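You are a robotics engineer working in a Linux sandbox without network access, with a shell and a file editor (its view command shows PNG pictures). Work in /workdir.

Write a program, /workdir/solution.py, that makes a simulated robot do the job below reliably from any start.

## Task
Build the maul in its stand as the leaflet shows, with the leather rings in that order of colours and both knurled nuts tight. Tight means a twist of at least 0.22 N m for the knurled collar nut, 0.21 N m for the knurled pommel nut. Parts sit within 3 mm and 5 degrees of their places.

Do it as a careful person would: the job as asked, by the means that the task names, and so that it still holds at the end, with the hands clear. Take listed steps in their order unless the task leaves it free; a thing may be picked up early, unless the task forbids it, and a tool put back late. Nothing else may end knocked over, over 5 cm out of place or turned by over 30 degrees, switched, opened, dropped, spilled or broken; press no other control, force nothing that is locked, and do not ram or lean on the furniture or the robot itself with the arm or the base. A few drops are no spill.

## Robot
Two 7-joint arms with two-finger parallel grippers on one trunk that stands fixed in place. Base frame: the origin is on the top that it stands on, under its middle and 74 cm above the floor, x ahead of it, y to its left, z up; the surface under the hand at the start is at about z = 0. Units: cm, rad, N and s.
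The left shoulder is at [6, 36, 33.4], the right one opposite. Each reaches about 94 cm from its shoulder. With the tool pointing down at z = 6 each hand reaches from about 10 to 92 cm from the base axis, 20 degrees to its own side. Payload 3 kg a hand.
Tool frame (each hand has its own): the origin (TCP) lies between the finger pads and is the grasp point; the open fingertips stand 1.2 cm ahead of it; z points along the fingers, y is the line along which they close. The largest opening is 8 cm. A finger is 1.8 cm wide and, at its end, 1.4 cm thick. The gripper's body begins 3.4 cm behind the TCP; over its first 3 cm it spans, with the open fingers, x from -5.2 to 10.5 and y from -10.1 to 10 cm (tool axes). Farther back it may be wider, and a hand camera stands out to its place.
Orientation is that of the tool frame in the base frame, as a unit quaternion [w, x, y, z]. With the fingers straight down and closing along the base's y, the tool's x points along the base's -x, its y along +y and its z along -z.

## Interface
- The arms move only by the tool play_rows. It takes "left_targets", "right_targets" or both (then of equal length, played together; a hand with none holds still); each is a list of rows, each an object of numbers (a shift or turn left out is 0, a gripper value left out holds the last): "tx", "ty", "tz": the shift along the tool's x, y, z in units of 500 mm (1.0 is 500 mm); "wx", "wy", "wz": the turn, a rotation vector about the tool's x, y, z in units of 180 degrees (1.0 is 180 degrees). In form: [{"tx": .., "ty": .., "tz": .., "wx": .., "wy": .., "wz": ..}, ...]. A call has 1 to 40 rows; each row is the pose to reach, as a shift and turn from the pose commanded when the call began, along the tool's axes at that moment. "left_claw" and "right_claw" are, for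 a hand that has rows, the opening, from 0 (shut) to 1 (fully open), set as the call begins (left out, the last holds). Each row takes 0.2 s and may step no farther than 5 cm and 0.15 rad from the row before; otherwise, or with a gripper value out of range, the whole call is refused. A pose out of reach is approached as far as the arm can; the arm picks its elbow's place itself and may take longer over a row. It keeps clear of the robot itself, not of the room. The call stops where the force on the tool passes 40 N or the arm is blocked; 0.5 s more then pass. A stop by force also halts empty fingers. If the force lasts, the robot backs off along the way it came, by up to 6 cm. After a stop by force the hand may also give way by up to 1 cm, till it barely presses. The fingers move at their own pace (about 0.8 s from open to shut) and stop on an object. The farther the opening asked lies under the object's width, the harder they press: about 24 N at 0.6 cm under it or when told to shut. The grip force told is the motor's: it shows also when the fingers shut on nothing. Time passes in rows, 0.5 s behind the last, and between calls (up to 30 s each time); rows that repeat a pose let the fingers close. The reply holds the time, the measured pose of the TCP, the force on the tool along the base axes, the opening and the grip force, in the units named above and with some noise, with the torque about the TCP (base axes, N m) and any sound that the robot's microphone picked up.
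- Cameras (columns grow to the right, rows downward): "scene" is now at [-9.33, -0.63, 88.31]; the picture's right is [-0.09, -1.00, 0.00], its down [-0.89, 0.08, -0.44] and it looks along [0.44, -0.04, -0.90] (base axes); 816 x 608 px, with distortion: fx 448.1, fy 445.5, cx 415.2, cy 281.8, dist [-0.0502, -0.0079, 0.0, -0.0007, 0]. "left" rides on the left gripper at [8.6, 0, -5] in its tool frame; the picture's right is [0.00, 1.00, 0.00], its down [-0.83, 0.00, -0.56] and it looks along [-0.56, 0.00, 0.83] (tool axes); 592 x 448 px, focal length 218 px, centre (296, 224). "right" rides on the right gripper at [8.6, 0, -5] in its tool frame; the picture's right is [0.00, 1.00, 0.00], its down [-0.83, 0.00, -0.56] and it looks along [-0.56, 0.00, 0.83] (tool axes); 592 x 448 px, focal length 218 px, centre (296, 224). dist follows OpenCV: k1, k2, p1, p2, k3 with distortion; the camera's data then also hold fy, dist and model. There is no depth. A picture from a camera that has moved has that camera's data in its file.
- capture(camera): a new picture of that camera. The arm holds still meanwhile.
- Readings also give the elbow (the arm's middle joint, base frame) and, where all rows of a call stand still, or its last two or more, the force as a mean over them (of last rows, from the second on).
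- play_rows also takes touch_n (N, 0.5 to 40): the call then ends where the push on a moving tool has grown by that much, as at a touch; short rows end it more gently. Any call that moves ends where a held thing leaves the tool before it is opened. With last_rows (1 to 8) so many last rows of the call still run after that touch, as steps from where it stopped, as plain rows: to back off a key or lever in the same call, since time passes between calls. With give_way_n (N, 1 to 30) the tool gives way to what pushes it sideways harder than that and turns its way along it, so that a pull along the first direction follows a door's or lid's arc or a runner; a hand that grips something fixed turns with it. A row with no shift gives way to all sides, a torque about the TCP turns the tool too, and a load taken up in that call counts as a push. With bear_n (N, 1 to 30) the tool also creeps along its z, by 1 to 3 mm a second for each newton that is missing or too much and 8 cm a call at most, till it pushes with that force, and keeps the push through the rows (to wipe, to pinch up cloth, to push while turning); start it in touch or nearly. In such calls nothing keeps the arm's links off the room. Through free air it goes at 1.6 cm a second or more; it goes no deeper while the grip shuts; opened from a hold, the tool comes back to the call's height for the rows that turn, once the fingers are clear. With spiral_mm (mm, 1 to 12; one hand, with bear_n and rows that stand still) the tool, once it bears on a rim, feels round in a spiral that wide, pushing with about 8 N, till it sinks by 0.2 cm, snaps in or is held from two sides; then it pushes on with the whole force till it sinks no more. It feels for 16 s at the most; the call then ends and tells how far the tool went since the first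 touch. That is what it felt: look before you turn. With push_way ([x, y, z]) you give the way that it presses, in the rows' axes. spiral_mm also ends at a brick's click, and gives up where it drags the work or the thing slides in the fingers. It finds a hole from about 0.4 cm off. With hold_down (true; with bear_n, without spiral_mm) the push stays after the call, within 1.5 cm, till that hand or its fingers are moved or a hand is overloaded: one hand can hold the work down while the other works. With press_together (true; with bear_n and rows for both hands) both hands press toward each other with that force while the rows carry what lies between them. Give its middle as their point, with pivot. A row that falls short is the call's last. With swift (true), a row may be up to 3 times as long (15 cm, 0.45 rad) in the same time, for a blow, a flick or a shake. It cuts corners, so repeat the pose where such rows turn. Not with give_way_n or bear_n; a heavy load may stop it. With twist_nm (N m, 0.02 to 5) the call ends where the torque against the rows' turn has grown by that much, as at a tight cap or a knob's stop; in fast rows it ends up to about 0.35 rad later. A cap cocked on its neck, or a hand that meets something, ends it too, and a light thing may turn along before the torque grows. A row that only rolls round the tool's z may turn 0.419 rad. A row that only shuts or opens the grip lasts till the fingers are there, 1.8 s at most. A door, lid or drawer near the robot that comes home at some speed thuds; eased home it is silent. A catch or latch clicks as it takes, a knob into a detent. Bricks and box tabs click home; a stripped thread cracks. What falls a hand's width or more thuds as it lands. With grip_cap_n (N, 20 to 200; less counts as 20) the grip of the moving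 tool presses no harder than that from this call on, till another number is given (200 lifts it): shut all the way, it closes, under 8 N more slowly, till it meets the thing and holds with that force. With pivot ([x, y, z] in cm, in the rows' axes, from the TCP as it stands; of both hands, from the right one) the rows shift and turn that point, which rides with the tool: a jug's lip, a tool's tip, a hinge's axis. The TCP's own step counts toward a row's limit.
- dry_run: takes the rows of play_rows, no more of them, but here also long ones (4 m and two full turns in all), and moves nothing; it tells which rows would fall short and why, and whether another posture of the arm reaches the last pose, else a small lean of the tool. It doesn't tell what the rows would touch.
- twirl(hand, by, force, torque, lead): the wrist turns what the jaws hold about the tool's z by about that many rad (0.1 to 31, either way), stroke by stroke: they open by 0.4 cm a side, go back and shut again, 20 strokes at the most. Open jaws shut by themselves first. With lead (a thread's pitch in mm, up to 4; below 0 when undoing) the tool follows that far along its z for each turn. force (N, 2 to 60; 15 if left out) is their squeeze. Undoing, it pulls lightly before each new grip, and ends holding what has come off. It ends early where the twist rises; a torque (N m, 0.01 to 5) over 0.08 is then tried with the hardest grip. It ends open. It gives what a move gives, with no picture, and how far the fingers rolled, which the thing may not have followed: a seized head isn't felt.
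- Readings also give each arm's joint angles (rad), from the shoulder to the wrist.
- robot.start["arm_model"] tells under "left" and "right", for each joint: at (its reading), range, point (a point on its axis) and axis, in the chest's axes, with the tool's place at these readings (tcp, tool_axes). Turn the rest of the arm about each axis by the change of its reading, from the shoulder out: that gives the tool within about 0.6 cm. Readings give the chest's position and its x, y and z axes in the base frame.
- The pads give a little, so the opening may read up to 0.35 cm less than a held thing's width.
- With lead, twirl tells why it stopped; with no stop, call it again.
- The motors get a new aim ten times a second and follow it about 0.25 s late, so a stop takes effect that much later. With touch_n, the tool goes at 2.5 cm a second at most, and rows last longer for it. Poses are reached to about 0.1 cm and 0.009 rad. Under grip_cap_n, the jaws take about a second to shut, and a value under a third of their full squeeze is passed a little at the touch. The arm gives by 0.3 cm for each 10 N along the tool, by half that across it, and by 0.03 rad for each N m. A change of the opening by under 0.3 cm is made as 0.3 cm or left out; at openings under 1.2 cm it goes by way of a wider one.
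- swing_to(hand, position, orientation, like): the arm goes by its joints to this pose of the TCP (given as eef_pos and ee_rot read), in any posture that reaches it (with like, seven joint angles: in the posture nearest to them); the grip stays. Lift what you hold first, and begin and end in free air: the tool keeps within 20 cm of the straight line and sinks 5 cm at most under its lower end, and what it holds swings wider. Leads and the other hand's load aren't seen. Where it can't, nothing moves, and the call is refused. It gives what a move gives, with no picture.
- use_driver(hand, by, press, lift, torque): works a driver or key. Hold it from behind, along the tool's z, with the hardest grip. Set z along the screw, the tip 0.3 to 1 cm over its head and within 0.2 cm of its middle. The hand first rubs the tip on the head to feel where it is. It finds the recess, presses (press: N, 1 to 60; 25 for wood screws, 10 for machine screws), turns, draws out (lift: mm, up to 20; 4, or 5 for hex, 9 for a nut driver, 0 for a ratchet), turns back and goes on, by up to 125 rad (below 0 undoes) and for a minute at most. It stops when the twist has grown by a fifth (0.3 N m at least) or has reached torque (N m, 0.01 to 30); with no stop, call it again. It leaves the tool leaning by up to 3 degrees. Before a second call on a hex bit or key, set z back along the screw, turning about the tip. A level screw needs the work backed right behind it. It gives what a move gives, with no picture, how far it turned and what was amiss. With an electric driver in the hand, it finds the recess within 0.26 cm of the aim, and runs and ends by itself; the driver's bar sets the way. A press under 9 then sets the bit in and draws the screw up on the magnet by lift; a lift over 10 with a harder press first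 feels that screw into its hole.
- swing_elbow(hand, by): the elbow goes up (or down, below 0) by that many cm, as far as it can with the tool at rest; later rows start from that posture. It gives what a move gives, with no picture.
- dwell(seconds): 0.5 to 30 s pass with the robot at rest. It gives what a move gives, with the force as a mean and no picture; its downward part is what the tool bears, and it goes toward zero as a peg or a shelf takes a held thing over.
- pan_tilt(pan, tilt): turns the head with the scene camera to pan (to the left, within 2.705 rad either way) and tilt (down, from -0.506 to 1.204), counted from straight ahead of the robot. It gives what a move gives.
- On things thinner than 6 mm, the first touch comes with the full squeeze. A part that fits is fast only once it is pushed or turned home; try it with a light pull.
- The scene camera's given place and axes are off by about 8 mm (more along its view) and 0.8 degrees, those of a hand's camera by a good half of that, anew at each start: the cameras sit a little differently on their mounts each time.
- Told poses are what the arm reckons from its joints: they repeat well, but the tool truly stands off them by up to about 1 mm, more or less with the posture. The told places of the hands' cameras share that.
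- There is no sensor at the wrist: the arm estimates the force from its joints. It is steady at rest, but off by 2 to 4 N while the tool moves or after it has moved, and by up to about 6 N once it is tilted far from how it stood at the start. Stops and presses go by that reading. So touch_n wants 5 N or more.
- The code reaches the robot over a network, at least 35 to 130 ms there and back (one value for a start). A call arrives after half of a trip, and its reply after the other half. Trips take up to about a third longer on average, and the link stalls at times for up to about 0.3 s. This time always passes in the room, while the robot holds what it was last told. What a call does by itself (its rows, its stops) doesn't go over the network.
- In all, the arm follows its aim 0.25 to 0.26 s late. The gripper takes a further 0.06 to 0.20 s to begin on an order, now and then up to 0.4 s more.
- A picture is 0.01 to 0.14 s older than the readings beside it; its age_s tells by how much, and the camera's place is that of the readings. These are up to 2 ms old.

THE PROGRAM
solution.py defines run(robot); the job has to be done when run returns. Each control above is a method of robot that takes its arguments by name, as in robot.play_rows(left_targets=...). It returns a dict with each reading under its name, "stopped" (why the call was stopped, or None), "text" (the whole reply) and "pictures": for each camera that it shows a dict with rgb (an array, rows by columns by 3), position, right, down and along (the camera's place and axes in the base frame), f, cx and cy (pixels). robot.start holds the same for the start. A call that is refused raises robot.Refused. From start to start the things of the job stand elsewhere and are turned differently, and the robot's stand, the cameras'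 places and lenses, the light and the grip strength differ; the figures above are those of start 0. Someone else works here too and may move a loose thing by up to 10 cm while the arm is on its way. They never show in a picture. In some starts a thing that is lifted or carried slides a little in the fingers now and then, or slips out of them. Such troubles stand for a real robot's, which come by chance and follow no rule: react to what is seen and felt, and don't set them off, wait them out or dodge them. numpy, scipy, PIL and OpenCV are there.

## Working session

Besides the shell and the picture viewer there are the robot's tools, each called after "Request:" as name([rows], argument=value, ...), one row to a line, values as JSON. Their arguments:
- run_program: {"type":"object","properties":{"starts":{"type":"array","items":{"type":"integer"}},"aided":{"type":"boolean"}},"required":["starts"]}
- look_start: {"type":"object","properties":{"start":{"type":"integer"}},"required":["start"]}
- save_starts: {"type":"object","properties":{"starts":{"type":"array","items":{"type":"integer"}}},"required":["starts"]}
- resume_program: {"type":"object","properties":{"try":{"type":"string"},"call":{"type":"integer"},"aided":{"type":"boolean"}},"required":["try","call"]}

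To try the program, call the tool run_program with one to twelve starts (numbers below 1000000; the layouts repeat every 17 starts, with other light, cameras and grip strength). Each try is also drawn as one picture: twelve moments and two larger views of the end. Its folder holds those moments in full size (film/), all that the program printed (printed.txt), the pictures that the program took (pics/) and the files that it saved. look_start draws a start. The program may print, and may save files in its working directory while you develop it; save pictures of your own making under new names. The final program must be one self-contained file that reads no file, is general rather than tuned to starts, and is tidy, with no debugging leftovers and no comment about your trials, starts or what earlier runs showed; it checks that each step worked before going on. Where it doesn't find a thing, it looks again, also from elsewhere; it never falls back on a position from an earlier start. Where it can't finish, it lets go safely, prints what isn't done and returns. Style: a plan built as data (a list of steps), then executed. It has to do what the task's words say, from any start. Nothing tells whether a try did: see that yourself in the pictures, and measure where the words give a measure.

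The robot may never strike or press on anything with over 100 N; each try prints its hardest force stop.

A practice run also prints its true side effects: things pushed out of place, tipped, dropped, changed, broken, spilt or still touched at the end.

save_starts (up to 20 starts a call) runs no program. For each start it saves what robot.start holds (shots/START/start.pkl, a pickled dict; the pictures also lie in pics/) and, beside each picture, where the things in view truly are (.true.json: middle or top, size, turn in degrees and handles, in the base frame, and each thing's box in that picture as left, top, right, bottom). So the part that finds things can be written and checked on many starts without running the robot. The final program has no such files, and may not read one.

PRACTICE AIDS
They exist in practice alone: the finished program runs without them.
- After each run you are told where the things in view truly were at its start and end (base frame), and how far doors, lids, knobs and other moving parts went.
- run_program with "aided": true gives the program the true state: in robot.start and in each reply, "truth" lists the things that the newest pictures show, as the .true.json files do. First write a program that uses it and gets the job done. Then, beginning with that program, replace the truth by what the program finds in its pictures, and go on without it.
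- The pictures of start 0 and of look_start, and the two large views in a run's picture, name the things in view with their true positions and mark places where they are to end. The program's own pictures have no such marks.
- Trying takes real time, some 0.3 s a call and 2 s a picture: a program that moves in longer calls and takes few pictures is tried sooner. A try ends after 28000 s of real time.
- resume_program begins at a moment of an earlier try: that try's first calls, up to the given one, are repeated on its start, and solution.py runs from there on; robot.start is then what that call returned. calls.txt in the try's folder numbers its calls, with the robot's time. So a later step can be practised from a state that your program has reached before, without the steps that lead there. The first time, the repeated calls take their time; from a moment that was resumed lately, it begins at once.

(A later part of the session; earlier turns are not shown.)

```bash
cd /workdir && ls && cat runs/039_start1/log.txt | head -100 && tail -50 runs/039_start1/printed.txt
```

```text
allp.pkl
dev.py
devlib.py
devrun.py
fake.py
lib0.py
lib1.py
log.txt
m.py
m1.npy
mk.sh
pics
proto.py
r1.py
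r2.py
r3.py
runs
shots
solution.py
src
start0
t1.py
t10.py
t11.py
t12.py
t13.py
t14.py
t15.py
t16.py
t17.py
t18.py
t19.py
t2.py
t20.py
t3.py
t4.py
t5.py
t6.py
t7.py
t8.py
t9.py
tmpview.py
v
vis.py
#19 calibrate 5 (array([-0.15, -0.  , -0.34, -0.01,  0.01, -0.01]), array([35.86,  4.62,  0.  ]))
#33 calibrate 5 (array([-0.64,  0.23, -1.12,  0.  ,  0.01,  0.  ]), array([35.95,  4.47,  0.  ]))
#38 calibrate 1 (array([-0.09,  0.29, -2.03, -0.  ,  0.  ,  0.  ]), array([35.86,  4.62,  0.  ]))
#43 sharpen core [59.77 31.41  0.  ] 46.5 0.68 TRUE [59.9, 31.3, 10.2] yaw -16.0 tilt 0 z [0.0, 20.4]
#46 sharpen core [59.81 31.41  0.  ] 43.8 0.63 TRUE [59.9, 31.3, 10.2] yaw -16.0 tilt 0 z [0.0, 20.4]
#51 find_held core foot [59.8  31.42  0.05] intool [ 0.08  0.02 18.77] lean [-0.4  0.4] yaw 43.0 q 0.78 TRUE [59.9, 31.3, 10.2] yaw -16.0 tilt 0 z [0.0, 20.4]
#56 find_held core foot [35.81  4.73 11.18] intool [ 0.03  0.01 18.61] lean [0.  0.3] yaw 30.9 q 0.74 TRUE [35.9, 4.5, 21.2] yaw -29.0 tilt 0 z [11.0, 31.4]
#58 find_held core foot [35.77  4.69  3.05] intool [ 0.2   0.01 18.4 ] lean [0.8 0.3] yaw 29.1 q 0.79 TRUE [35.9, 4.4, 12.9] yaw -30.0 tilt 0 z [2.6, 23.1]
#60 103.3 play_ l [36.07, 4.14, 20.07] F [-0.6, -1.5, 0.7] w 0.76 stopped in row 8 (left hand): the force on the tool changed by as much as was asked; the commanded pose now lies on the row's line, as far along as the tool got
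#62 find_held core foot [35.77  4.73  2.82] intool [ 0.26  0.04 18.52] lean [0.2 0.3] yaw 29.6 q 0.8 TRUE [35.9, 4.3, 12.8] yaw -30.0 tilt 1 z [2.5, 23.0]
#64 find_held core foot [35.83  4.6   2.91] intool [ 0.35  0.   18.5 ] lean [-0.3  0.4] yaw 30.2 q 0.76 TRUE [36.1, 4.2, 12.8] yaw -29.0 tilt 1 z [2.6, 23.1]
#66 109.0 play_ l [35.84, 4.34, 20.03] F [-0.9, 0.7, 0.6] w 0.76 stopped in row 8 (left hand): the force on the tool changed by as much as was asked; the commanded pose now lies on the row's line, as far along as the tool got
#69 find_on_rod core [1.54 0.62] TRUE [36.0, 4.5, 11.4] yaw -30.0 tilt 0 z [1.2, 21.6]
#74 sharpen brass washer [42.76 25.78  0.  ] 0.0 0.81 TRUE [42.9, 25.7, 0.4] yaw 9.0 tilt 0 z [0.0, 0.8]
#77 sharpen brass washer [42.75 25.85  0.  ] 0.0 0.76 TRUE [42.9, 25.7, 0.4] yaw 9.0 tilt 0 z [0.0, 0.8]
#82 find_held brass washer foot [43.02 25.89 -0.19] intool [-0.28  0.1   1.55] lean [1.6 0.2] yaw 0.0 q 0.77 TRUE [42.9, 25.8, 0.4] yaw 8.0 tilt 0 z [0.0, 0.8]
#87 find_held brass washer foot [36.08  4.56 24.79] intool [-0.26  0.13  1.57] lean [1.1 0.1] yaw -14.8 q 0.76 TRUE [36.0, 4.5, 25.4] yaw -7.0 tilt 0 z [25.0, 25.8]
#87 find_rod_tip [-0.01  0.11  0.  ] 0.79
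#92 find_on_rod brass washer [2.32 0.76] TRUE [36.1, 4.5, 2.6] yaw 26.0 tilt 0 z [2.2, 3.0]
#102 sharpen nylon head [14.18 20.79  0.  ] -0.0 0.78 TRUE [14.1, 20.8, 3.0] yaw 160.0 tilt 0 z [0.0, 6.0]
the nylon head is not where it was seen; trying again
#110 sharpen nylon head [22.44 23.6   0.  ] -0.0 0.8 TRUE [22.4, 23.5, 3.0] yaw 160.0 tilt 0 z [0.0, 6.0]
#113 sharpen nylon head [22.46 23.63  0.  ] -0.0 0.77 TRUE [22.4, 23.5, 3.0] yaw 160.0 tilt 0 z [0.0, 6.0]
#118 find_held nylon head foot [22.42 23.69 -0.  ] intool [-0.12 -0.11  5.22] lean [ 0.2 -0.6] yaw -0.0 q 0.8 TRUE [22.4, 23.6, 3.0] yaw 160.0 tilt 0 z [0.0, 6.0]
#122 find_held nylon head foot [36.11  4.59 26.98] intool [-0.04 -0.17  5.24] lean [-0.  -0.2] yaw -45.0 q 0.79 TRUE [36.0, 4.6, 30.0] yaw 115.0 tilt 0 z [27.0, 33.0]
#122 find_rod_tip [0.18 0.09 0.  ] 0.98
#124 185.6 play_ r [35.97, 4.5, 24.75] F [0.4, -1.2, 0.1] w 5.12 stopped in row 14 (right hand): the force on the tool changed by as much as was asked; the commanded pose now lies on the row's line, as far along as the tool got
#125 186.9 play_ r [35.98, 4.5, 24.75] F [0.3, -1.0, 1.4] w 6.83 heard: thud
#127 find_on_rod nylon head [3.1  0.79] TRUE [35.9, 4.5, 6.0] yaw 124.0 tilt 0 z [3.0, 9.0]
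#131 sharpen collar nut [29.46 24.62  0.  ] 0.0 0.75 TRUE [29.4, 24.6, 0.8] yaw 118.0 tilt 0 z [0.0, 1.6]
#134 sharpen collar nut [29.51 24.62  0.  ] -0.0 0.77 TRUE [29.4, 24.6, 0.8] yaw 118.0 tilt 0 z [0.0, 1.6]
#139 find_held collar nut foot [29.61 24.82 -0.08] intool [-0.21 -0.12  1.49] lean [-0.1 -0.7] yaw -0.0 q 0.79 TRUE [29.5, 24.6, 0.8] yaw 119.0 tilt 0 z [0.0, 1.6]
#144 find_held collar nut foot [36.13  4.49 24.35] intool [ 0.05 -0.17  1.38] lean [-1.5 -0.7] yaw -14.8 q 0.87 TRUE [36.0, 4.6, 25.1] yaw 104.0 tilt 0 z [24.3, 26.0]
#144 find_rod_tip [ 0.17 -0.03  0.  ] 0.86
#149 find_on_rod collar nut [9.86 0.79] TRUE [36.0, 4.5, 10.8] yaw 104.0 tilt 0 z [10.0, 11.7]
#153 find_on_rod collar nut [10.1   0.66] TRUE [36.0, 4.5, 10.8] yaw 104.0 tilt 0 z [10.0, 11.7]
#155 find_on_rod collar nut [10.13  0.64] TRUE [36.0, 4.5, 10.8] yaw 104.0 tilt 0 z [10.0, 11.7]
nut at 10.125272219019713 0.64047104
stroke 10.13 2.38 2.38 False 0.19 0.05 0.1
stroke 10.07 2.38 2.38 False 0.18 0.0 -0.09
stroke 10.01 2.38 2.38 False 0.19 0.06 0.13
stroke 9.95 2.38 2.38 False 0.27 0.01 0.05
stroke 9.9 2.38 2.38 False 0.12 -0.02 -0.04
stroke 9.84 2.38 2.38 False 0.01 -0.02 0.1
stroke 9.78 2.38 2.38 False 0.25 0.07 0.04
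stroke 9.73 2.38 2.38 False 0.16 0.24 0.15
#189 find_on_rod collar nut [9.59 0.47] TRUE [36.0, 4.5, 10.3] yaw 103.0 tilt 0 z [9.5, 11.1]
nut at 9.594685818831577 0.47491437
stroke 9.59 2.24 2.24 False 0.2 -0.04 0.07
stroke 9.54 2.24 2.25 False 0.07 -0.09 0.09
stroke 9.49 2.24 2.24 False 0.18 -0.05 -0.03
stroke 9.43 2.24 2.24 False 0.18 0.07 0.05
stroke 9.38 2.24 2.24 False 0.22 0.1 0.08
stroke 9.33 2.24 2.25 False 0.17 0.21 0.03
stroke 9.27 2.24 2.24 False 0.12 0.19 0.14
stroke 9.22 2.24 2.24 False 0.17 0.19 0.17
#223 find_on_rod collar nut [9.05 0.29] TRUE [36.0, 4.5, 9.8] yaw -158.0 tilt 0 z [9.0, 10.6]
nut at 9.045189153107422 0.28813285
stroke 9.05 0.6 0.6 False 0.1 0.02 0.02
the fingers missed the collar nut; trying again
#234 find_on_rod collar nut [9.69 0.47] TRUE [36.0, 4.5, 9.8] yaw 178.0 tilt 0 z [9.0, 10.6]
#236 find_on_rod collar nut [10.23  0.31] TRUE [36.0, 4.5, 9.8] yaw 178.0 tilt 0 z [9.0, 10.6]
nut at 10.233617573573985 0.3109505
#238 446.4 play_ r [35.99, 4.61, 12.04] F [3.0, -2.6, 1.7] w 0.76 stopped in row 19 (right hand): the held thing left the tool; the commanded pose is now the measured one
stroke 10.23 2.31 2.32 True 0.12 0.25 0.26
#242 find_on_rod collar nut [9.68 0.32] TRUE [36.0, 4.5, 9.8] yaw 94.0 tilt 0 z [9.0, 10.6]
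nut at 9.68394615899905 0.31809402
stroke 9.68 2.32 2.31 True 0.37 0.14 0.29
#248 find_on_rod collar nut [8.91 0.28] TRUE [36.0, 4.5, 9.8] yaw 97.0 tilt 0 z [9.0, 10.6]
nut at 8.914620476685633 0.27635488
#250 472.1 play_ r [35.83, 4.2, 10.49] F [-2.8, -1.3, 3.1] w 3.7 stopped in row 2 (right hand): the torque grew by the amount asked; the commanded pose is now the measured one
stroke 8.91 0.6 0.06 True 0.01 -0.01 0.07
the fingers missed the collar nut; trying again
#259 find_on_rod collar nut [9.64 0.44] TRUE [36.0, 4.5, 9.8] yaw 92.0 tilt 0 z [9.0, 10.6]
#261 find_on_rod collar nut [10.28  0.3 ] TRUE [36.0, 4.5, 9.8] yaw 92.0 tilt 0 z [9.0, 10.6]
nut at 10.281275277774132 0.30054498
#263 486.7 play_ r [35.81, 4.38, 11.36] F [-5.1, -6.0, 13.8] w 3.37 stopped in row 3 (right hand): the torque grew by the amount asked; the commanded pose is now the measured one
stroke 10.28 2.27 0.09 True 0.24 -0.05 0.26
#267 find_on_rod collar nut [10.19  0.35] TRUE [36.0, 4.5, 9.8] yaw 96.0 tilt 0 z [9.0, 10.6]
nut at 10.18925670657777 0.34793478
#269 494.1 play_ r [36.04, 4.49, 10.84] F [-1.8, -0.8, 1.5] w 3.73 stopped in row 3 (right hand): the torque grew by the amount asked; the commanded pose is now the measured one
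stroke 10.19 2.37 0.11 True 0.14 0.07 0.08
#273 find_on_rod collar nut [9.05 0.32] TRUE [36.0, 4.5, 9.8] yaw 95.0 tilt 0 z [9.0, 10.6]
nut at 9.051940606731078 0.31929114
#275 500.3 play_ r [35.81, 4.49, 11.39] F [-5.3, -3.0, 9.9] w 3.37 stopped in row 3 (right hand): the torque grew by the amount asked; the commanded pose is now the measured one
stroke 9.05 0.6 0.22 True 0.07 0.18 0.13
the fingers missed the collar nut; trying again
#284 find_on_rod collar nut [9.65 0.43] TRUE [36.0, 4.5, 9.8] yaw 93.0 tilt 0 z [9.0, 10.6]
#286 find_on_rod collar nut [8.99 0.31] TRUE [36.0, 4.5, 9.8] yaw 93.0 tilt 0 z [9.0, 10.6]
nut at 8.986109346086796 0.3085999
#288 514.9 play_ r [36.0, 4.42, 10.54] F [0.2, -0.9, 0.7] w 3.73 stopped in row 2 (right hand): the torque grew by the amount asked; the commanded pose is now the measured one
stroke 8.99 0.6 0.06 True 0.02 0.04 -0.07
the fingers missed the collar nut; trying again
#297 find_on_rod collar nut [9.7  0.46] TRUE [36.0, 4.5, 9.8] yaw 94.0 tilt 0 z [9.0, 10.6]
#299 find_on_rod collar nut [10.15  0.33] TRUE [36.0, 4.5, 9.8] yaw 94.0 tilt 0 z [9.0, 10.6]
nut at 10.14747711064291 0.32765773
stroke 10.15 2.28 2.28 True 0.19 -0.12 -0.25
#305 find_on_rod collar nut [10.53  0.33] TRUE [36.0, 4.5, 9.8] yaw 93.0 tilt 0 z [9.0, 10.6]
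nut at 10.533954286139162 0.32553586
#307 543.6 play_ r [36.02, 4.56, 12.05] F [-1.2, -1.2, 0.8] w 0.76 stopped in row 4 (right hand): the held thing left the tool; the commanded pose is now the measured one
solution.py:1092: RuntimeWarning: invalid value encountered in arccos
  bias = np.array([-3 * np.arccos(-axes[2, 2]) for _, axes in grasps])
#105 the nylon head is not where it was seen; trying again
#229 the fingers missed the collar nut; trying again
#254 the fingers missed the collar nut; trying again
#279 the fingers missed the collar nut; trying again
#292 the fingers missed the collar nut; trying again
#313 the fingers missed the collar nut; trying again
#332 the fingers missed the collar nut; trying again
#332 Stopped: the collar nut could not be mounted. Not done: tighten collar nut, thread black leather ring, thread cream leather ring, thread brown leather ring, thread brown leather ring, thread red leather ring, thread brown leather ring, thread brown leather ring, thread cream leather ring, thread black leather ring, thread butt plate, thread pommel nut, tighten pommel nut
cpu 10
```

```bash
cd /workdir && wc -l src/*.py && cat src/0_head.py src/a_geom.py src/f_job.py src/g_run.py
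```

```text
   78 src/0_head.py
   54 src/a_geom.py
  134 src/b_kin.py
  221 src/c_arm.py
  361 src/d_see.py
  185 src/e_job.py
  275 src/f_job.py
   15 src/g_run.py
 1323 total
"""Builds the stacked leather maul in its stand. Lengths are in cm, angles in rad."""

from dataclasses import dataclass

import cv2
import numpy as np
from scipy.ndimage import maximum_filter
from scipy.optimize import least_squares
from scipy.sparse.csgraph import dijkstra
from scipy.spatial.transform import Rotation

# ---------------------------------------------------------------- the parts and the plan


@dataclass(frozen=True)
class Part:
    name: str
    colour: tuple   # lightness, red over green and green over blue: log ratios to the bench's mat
    profile: tuple  # (radius, height) pairs from the foot upward
    hole: float     # radius of the hole that shows on top
    grip: float     # height of the grasp point over the foot

    @property
    def radius(self):
        return max(radius for radius, _ in self.profile)

    @property
    def height(self):
        return self.profile[-1][1]


@dataclass(frozen=True)
class Step:
    action: str
    part: Part
    seat: float         # height at which the part's foot is to end
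    twist: float = 0.0  # N m that count as tight


def leather_ring(shade, colour):
    return Part(shade + " leather ring", colour, ((1.6, 0), (1.6, 1.0)), 0.43, 1.35)


WOOD, PAPER, BRASS = (0.38, 0.30, 0.45), (0.8, 0.10, 0.09), (0.25, 0.33, 0.97)

CORE = Part("core", (0.4, 0.08, 0.07), ((0.55, 1.0), (0.55, 8.6), (0.385, 8.6), (0.385, 20.4)), 0.0, 18.8)
WASHER = Part("brass washer", BRASS, ((2.4, 0), (2.4, 0.8)), 0.62, 1.35)
HEAD = Part("nylon head", (0.75, 0.10, 0.10), ((2.6, 0), (2.6, 6.0)), 0.62, 5.2)
COLLAR = Part("collar nut", BRASS, ((1.88, 0), (1.88, 1.05), (1.65, 1.6)), 0.62, 1.35)
BLACK = leather_ring("black", (-0.66, 0.11, 0.09))
CREAM = leather_ring("cream", (0.57, 0.17, 0.27))
BROWN = leather_ring("brown", (-0.21, 0.53, 0.44))
RED = leather_ring("red", (-0.29, 0.99, 0.12))
BUTT = Part("butt plate", (0.8, 0.08, 0.06), ((1.7, 0), (1.7, 0.8)), 0.43, 1.35)
POMMEL = Part("pommel nut", BRASS, ((1.42, 0), (1.42, 1.55), (1.15, 1.9), (0.6, 2.14), (0.1, 2.2)), 0.0, 1.5)

PLAN = [
    Step("insert", CORE, 1.2),
    Step("thread", WASHER, 2.2),
    Step("thread", HEAD, 3.0),
    Step("thread", COLLAR, 9.0),
    Step("tighten", COLLAR, 9.0, twist=0.22),
    Step("thread", BLACK, 10.6),
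    Step("thread", CREAM, 11.6),
    Step("thread", BROWN, 12.6),
    Step("thread", BROWN, 13.6),
    Step("thread", RED, 14.6),
    Step("thread", BROWN, 15.6),
    Step("thread", BROWN, 16.6),
    Step("thread", CREAM, 17.6),
    Step("thread", BLACK, 18.6),
    Step("thread", BUTT, 19.6),
    Step("thread", POMMEL, 20.4),
    Step("tighten", POMMEL, 20.4, twist=0.21),
]

FOOT_ACROSS, SOCKET_ACROSS, SOCKET_TOP, ROD_TIP = 3.4, 3.48, 2.0, 21.6

# ---------------------------------------------------------------- geometry

UP = np.array([0.0, 0.0, 1.0])
TOOL_DOWN = np.diag([-1.0, 1.0, -1.0])


def rot(vector):
    return Rotation.from_rotvec(vector).as_matrix()


def rotvec(matrix):
    return Rotation.from_matrix(matrix).as_rotvec()


def tool_axes(yaw, tilt=0.0):
    """Fingers down with the camera looking along yaw; tilt swings the fingers that way."""
    return rot([0, 0, yaw]) @ rot([0, -tilt, 0]) @ TOOL_DOWN


def heading(angle):
    return np.array([np.cos(angle), np.sin(angle), 0.0])


def bearing(vector):
    return float(np.arctan2(vector[1], vector[0]))


def wrap(angle, period=2 * np.pi):
    return (angle + period / 2) % period - period / 2


def at(point, z):
    return np.array([point[0], point[1], z], float)


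def unit(vectors):
    return vectors / np.maximum(np.linalg.norm(vectors, axis=-1, keepdims=True), 1e-9)


def gap(a, b):
    """Distance between two points as seen from above."""
    return float(np.hypot(a[0] - b[0], a[1] - b[1]))


def spokes(count):
    angles = np.arange(count) * 2 * np.pi / count
    return np.stack([np.cos(angles), np.sin(angles), np.zeros(count)], 1)


def level_grid(centre, half, step):
    """Points on a level rectangle around a centre, as rows along x and columns along y."""
    x, y = (step * np.arange(-round(h / step), round(h / step) + 1) for h in np.broadcast_to(half, 2))
    return np.stack(np.meshgrid(x, y, [0.0], indexing="ij"), -1)[:, :, 0] + centre



# ---------------------------------------------------------------- the job

SEARCH = np.array([(0, 0), (0, 0), (1, 0), (-1, 0), (0, 1), (0, -1)])


class Job:
    """Carries out the steps of the plan and recovers from what goes wrong."""

    PITCH = 0.15

    def __init__(self, robot):
        self.bench = Bench(robot)
        self.arm = None      # the arm at work
        self.way_out = []    # poses that lead its hand back into free air
        self.held = None     # the part in its fingers, with its foot and axes in the tool's axes
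        self.released = None

    # Holding a part

    def hold(self, part, foot, axes):
        arm = self.arm
        self.held = part, (foot - arm.pos) @ arm.axes, arm.axes.T @ axes
        heights = np.arange(min(part.height / 2, 1.5), part.height, 1.5)
        arm.load = [(*(self.held[1] + z * self.held[2][:, 2]), max(part.radius, 2.0 * (z < 2))) for z in heights]

    def let_go(self):
        self.arm.grip(2 * self.held[0].radius + 1.6)
        self.held, self.arm.load = None, []

    def holds(self, part):
        """Whether the fingers stand as far apart as the part is wide."""
        width = 2 * part.profile[-1 if part is CORE else 0][0]
        return -0.35 < self.arm.width - width < 0.2

    def inspect_hold(self):
        """Look at the held part: the view, and the part's foot and axes as they now are."""
        arm, (part, foot, axes) = self.arm, self.held
        view = arm.look()
        if not self.holds(part):
            raise Retry(f"the {part.name} has slipped out of the fingers")
        foot, axes, quality = find_held(view, part, arm.pos + arm.axes @ foot, arm.axes @ axes, arm.pos, arm.axes)
        self.hold(part, foot, axes)
        return view, foot, axes

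    def back_out(self):
        while self.way_out:
            self.arm.line(*self.way_out.pop())

    def pick(self, part):
        """Take a loose part off the bench; true if it is held so that it can go onto the maul."""
        bench, opening = self.bench, 2 * part.radius + 1.4 + (part is CORE)
        thing = bench.locate(part)
        for tilts, standoff in (([0], 13.5), ([0, 0.26, -0.26], 8), ([0.47, -0.52, -0.78], 8)):
            grasps = [(at(thing.foot, max(part.grip, 1.2 * np.cos(tilt) + 0.9 * abs(np.sin(tilt)) + 0.13)),
                       tool_axes(yaw, tilt)) for tilt in tilts for yaw in YAWS]
            paths = [[(pos - back * axes[:, 2], axes) for back in (standoff, 7.5, 4.5, 2, 0)] for pos, axes in grasps]
            bias = np.array([-3 * np.arccos(-axes[2, 2]) for _, axes in grasps])
            chosen = bench.take_up([(arm, paths, bias) for arm in bench.hands], opening, [thing])
            if chosen:
                break
        else:
            raise Retry(f"no hand can get at the {part.name}")
        self.arm = arm = chosen[0]
        path = paths[chosen[1]]
        for pose, half in ((path[0], 13), (path[2], 6)):
            arm.reach(*pose, opening=opening)
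            seen = bench.scan(view := arm.look(), thing.foot, half)
            same = [other for other in seen if other.part is part and gap(other.foot, thing.foot) < 1.2]
            if not same:
                bench.forget(thing)
                bench.mistaken.append(thing.foot)
                raise Retry(f"the {part.name} is not where it was seen")
            thing = same[0]
            sharpen(view, thing)
            self.way_out = [path[0]]
            path = [(pos + at(thing.foot - path[-1][0], 0), axes) for pos, axes in path]
            if not arm.can_follow(path[2:], opening, [thing]):
                raise Retry(f"the way to the {part.name} is not clear")
        arm.reach(*path[2])
        self.way_out = [path[0]]
        if not arm.line(*path[-1], pace=0.5, touch_n=7):
            raise Retry(f"the fingers met something on their way to the {part.name}")
        arm.grip(0)
        if not self.holds(part):
            arm.grip(opening)
            raise Retry(f"the fingers missed the {part.name}")
        bench.forget(thing)
        closing = arm.axes[:, 1]
        self.hold(part, thing.foot - closing * (closing @ (thing.foot - arm.pos)), rot(thing.yaw * UP))
        self.inspect_hold()
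        self.back_out()
        return arm.axes[2, 2] < -0.99

    def put_down(self):
        """Set the held part down on a free spot, from where it can be taken afresh."""
        arm, bench = self.arm, self.bench
        _, foot, axes = self.inspect_hold()
        part = self.held[0]
        upright = rot(np.cross(axes[:, 2], UP)) @ arm.axes
        offset = upright @ self.held[1]
        spots = bench.free_spots()
        ends = [(spot - rot(yaw * UP) @ offset, rot(yaw * UP) @ upright) for spot in spots for yaw in YAWS[::2]]
        paths = [[(pos + z * UP, axes) for z in (12, 6, 0.2)] for pos, axes in ends]
        chosen = bench.take_up([(arm, paths, -0.1 * (np.arange(len(paths)) // 12))], 2 * part.radius + 1.6)
        if not chosen:
            raise Retry(f"there is no place to put the {part.name} down")
        above, _, (pos, _) = paths[chosen[1]]
        self.way_out = [above]
        arm.reach(pos + 2 * UP)
        arm.touch_down(pos[2] - 0.6)
        foot = at(arm.pos + arm.axes @ self.held[1], 0)
        self.let_go()
        bench.note(bench.loose + [Sighting(part, foot, 1.0)])
        self.back_out()

    def carry(self, part, heights, yaws_of):
        """Fetch a part and bring it over the stand, to the first of the given foot heights."""
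        if not self.pick(part):
            self.put_down()
            if not self.pick(part):
                raise Retry(f"the {part.name} cannot be taken from straight above")
        arm = self.arm
        paths = [[(at(arm.axis, z + part.grip), tool_axes(yaw)) for z in heights] for yaw in yaws_of()]
        chosen = self.bench.take_up([(arm, paths, 0)], 2 * part.radius + 1.6, ["rod", "stack", "stand"])
        if not chosen:
            raise Retry(f"the {arm.name} hand cannot bring the {part.name} over the stand")
        self.way_out = [paths[chosen[1]][0]]

    # The steps

    def insert(self, step):
        """Stand the core's hexagonal foot in the socket."""
        def askew(axes):
            return wrap(bearing(axes[:, 0]) - np.pi / 2, np.pi / 3)

        self.carry(CORE, (11, 6, step.seat), lambda: askew(tool_axes(0) @ self.held[2]) * -1 + np.arange(6) * np.pi / 3)
        arm = self.arm
        for nudge in 0.09 * SEARCH:
            for _ in range(2):
                _, foot, axes = self.inspect_hold()
                turn = rot(np.cross(axes[:, 2], UP) - askew(axes) * UP)
                arm.reach(at(arm.axis[:2] + nudge, SOCKET_TOP + 0.9) + turn @ (arm.aim[0] - foot), turn @ arm.aim[1])
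            above = arm.aim
            arm.touch_down(arm.aim[0][2] - 2.1)
            if (arm.pos + arm.axes @ self.held[1])[2] < step.seat + 0.35:
                break
            arm.reach(*above)
        else:
            raise Retry("the core's foot does not enter the socket")
        self.release(step)

    def thread(self, step):
        """Pass a part over the tip of the rod, as far down as the hand can follow, and let it go."""
        part = step.part
        hover = ROD_TIP + 1.0 + (part.grip + 5) * part.radius / (8.6 - part.radius)
        lowest = max(step.seat - 0.1, ROD_TIP - 2.3 - part.grip)
        self.carry(part, (hover, ROD_TIP, lowest), lambda: YAWS)
        arm = self.arm
        for nudge in 0.17 * SEARCH:
            view, foot, axes = self.inspect_hold()
            if axes[2, 2] < np.cos(0.12) or gap(foot, arm.pos) > 0.6:
                raise Retry(f"the {part.name} has slid in the fingers")
            tip, quality = find_rod_tip(view, arm.axis)
            arm.reach(at(tip[:2] + nudge, ROD_TIP + 0.6) + arm.aim[0] - foot)
            arm.touch_down(arm.aim[0][2] - (ROD_TIP + 0.6 - lowest), 5)
            if (arm.pos + arm.axes @ self.held[1])[2] < ROD_TIP - 0.27:
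                break
            arm.reach(*self.way_out[0])
        else:
            raise Retry(f"the {part.name} does not go over the rod")
        self.release(step)

    def release(self, step):
        self.let_go()
        self.released = step
        self.bench.room.posts["rod"] = (*self.bench.stand[:2], 0.7, ROD_TIP + 1.5 * (step.part is POMMEL))
        self.way_out = [(at(self.arm.pos, 26.5), self.arm.aim[1])]
        self.back_out()
        if not self.is_on(step, self.arm):
            raise Retry(f"the {step.part.name} is not seen in its place")

    def is_on(self, step, arm):
        """Whether the hand's camera shows the part in its place; a nut may yet sit at the top of its thread."""
        play = 1.4 if step.part in (COLLAR, POMMEL) else 0
        z, score = find_on_rod(arm.look(), step.part, arm.axis, step.seat - 1, step.seat + play + 1)
        return score > 0.35 and -0.4 < z - step.seat < play + 0.4

    def tighten(self, step):
        """Run a nut down its thread in strokes, then wring it with the hardest grip until the fingers slip."""
        part, bench = step.part, self.bench
        opening, sideways = 2 * part.radius + 1.3, part is COLLAR
        tilt, grip, back, rise = (0.96, 1.1, 9, 0) if sideways else (0, 1.45, 0, 4.5)
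        for span in (2.4, 1.6, 1.0) if sideways else (4.0, 2.4):
            options = []
            for arm in bench.hands:
                middle = at(arm.axis, step.seat + grip + 0.3)
                options.append((arm, [[(middle - share * (back * heading(yaw) - rise * UP), tool_axes(yaw, tilt))
                                       for share in (1, 0.5)]
                                      + [(middle, tool_axes(yaw - turn, tilt)) for turn in np.linspace(0, span, 9)]
                                      for yaw in YAWS], 0))
            chosen = bench.take_up(options, opening, ["rod", "stack"])
            if chosen:
                break
        else:
            raise Retry(f"no hand can get at the {part.name} on the rod")
        self.arm = arm = chosen[0]
        first, outside = YAWS[chosen[1]], arm.aim
        arm.grip(opening)
        self.way_out = [outside]

        def pose(foot, turn):
            return at(arm.axis, foot + grip - turn * self.PITCH / (2 * np.pi)), tool_axes(first - turn, tilt)

        def stroke(foot, turn, **options):
            """Grip, turn clockwise, open and come back; true if the twist ended the turn."""
            arm.grip(0)
            if not self.holds(part):
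                arm.grip(opening)
                raise Retry(f"the fingers missed the {part.name}")
            turns = np.linspace(0, turn, int(np.ceil(turn / (0.13 if sideways else 0.3))) + 1)
            m0 = arm.moment[2]
            stopped = not arm.follow([pose(foot, t) for t in [*turns[1:], turn]], **options)
            m1 = arm.moment[2]
            arm.grip(opening)
            reached = wrap(first - bearing(arm.axes[:, 1]) + np.pi / 2 - turn / 2) + turn / 2
            print("stroke", round(foot, 2), round(turn, 2), round(reached, 2), stopped, m0, m1, arm.moment[2])
            arm.follow([pose(foot, t) for t in [*turns[turns < reached][::-1], 0.0]])
            return stopped

        foot, firm = find_on_rod(arm.look(), part, arm.axis, step.seat, step.seat + 1.4)[0], 0
        for _ in range(30):
            arm.reach(*pose(foot, 0))
            foot, score = find_on_rod(arm.look(), part, arm.axis, step.seat, foot)
            print("nut at", foot, score)
            left = (foot - step.seat) * 2 * np.pi / self.PITCH
            if firm >= 3 and left < 6:
                break
            if left < 4:
                for _ in range(2):
                    firm += stroke(foot, 0.6, twist_nm=step.twist + 0.03)
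                continue
            for turn in np.diff(np.linspace(0, 0.8 * left - 2, int((0.8 * left - 2) / span) + 2))[:8]:
                if stroke(foot, turn, twist_nm=0.35):
                    break
                foot -= turn * self.PITCH / (2 * np.pi)
        else:
            raise Retry(f"the {part.name} does not get tight")
        self.back_out()

    # Running the plan

    def recover(self):
        """Get back to free air with empty fingers."""
        self.back_out()
        if self.held and self.holds(self.held[0]):
            self.put_down()
        elif self.held:
            self.held, self.arm.load = None, []

    def carry_out(self, step):
        for _ in range(6):
            try:
                self.recover()
                getattr(self, step.action)(step)
                break
            except Retry as trouble:
                print(f"{trouble}; trying again")
        else:
            raise Halt(f"the {step.part.name} could not be mounted")
        if step.action != "tighten":
            self.bench.wanted.remove(step.part)
        if step.part is not CORE:
            self.bench.room.posts["stack"] = (*self.bench.stand[:2], 2.7, step.seat + step.part.height + 1.1)


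def run(robot):
    job, done = Job(robot), 0
    try:
        job.bench.prepare()
        for step in PLAN:
            job.carry_out(step)
            done += 1
        print("The maul is built.")
    except (Halt, Retry) as trouble:
        print(f"Stopped: {trouble}. Not done:", ", ".join(f"{step.action} {step.part.name}" for step in PLAN[done:]))
    job.recover()
    for arm in job.bench.arms:
        job.bench.park(arm)
```

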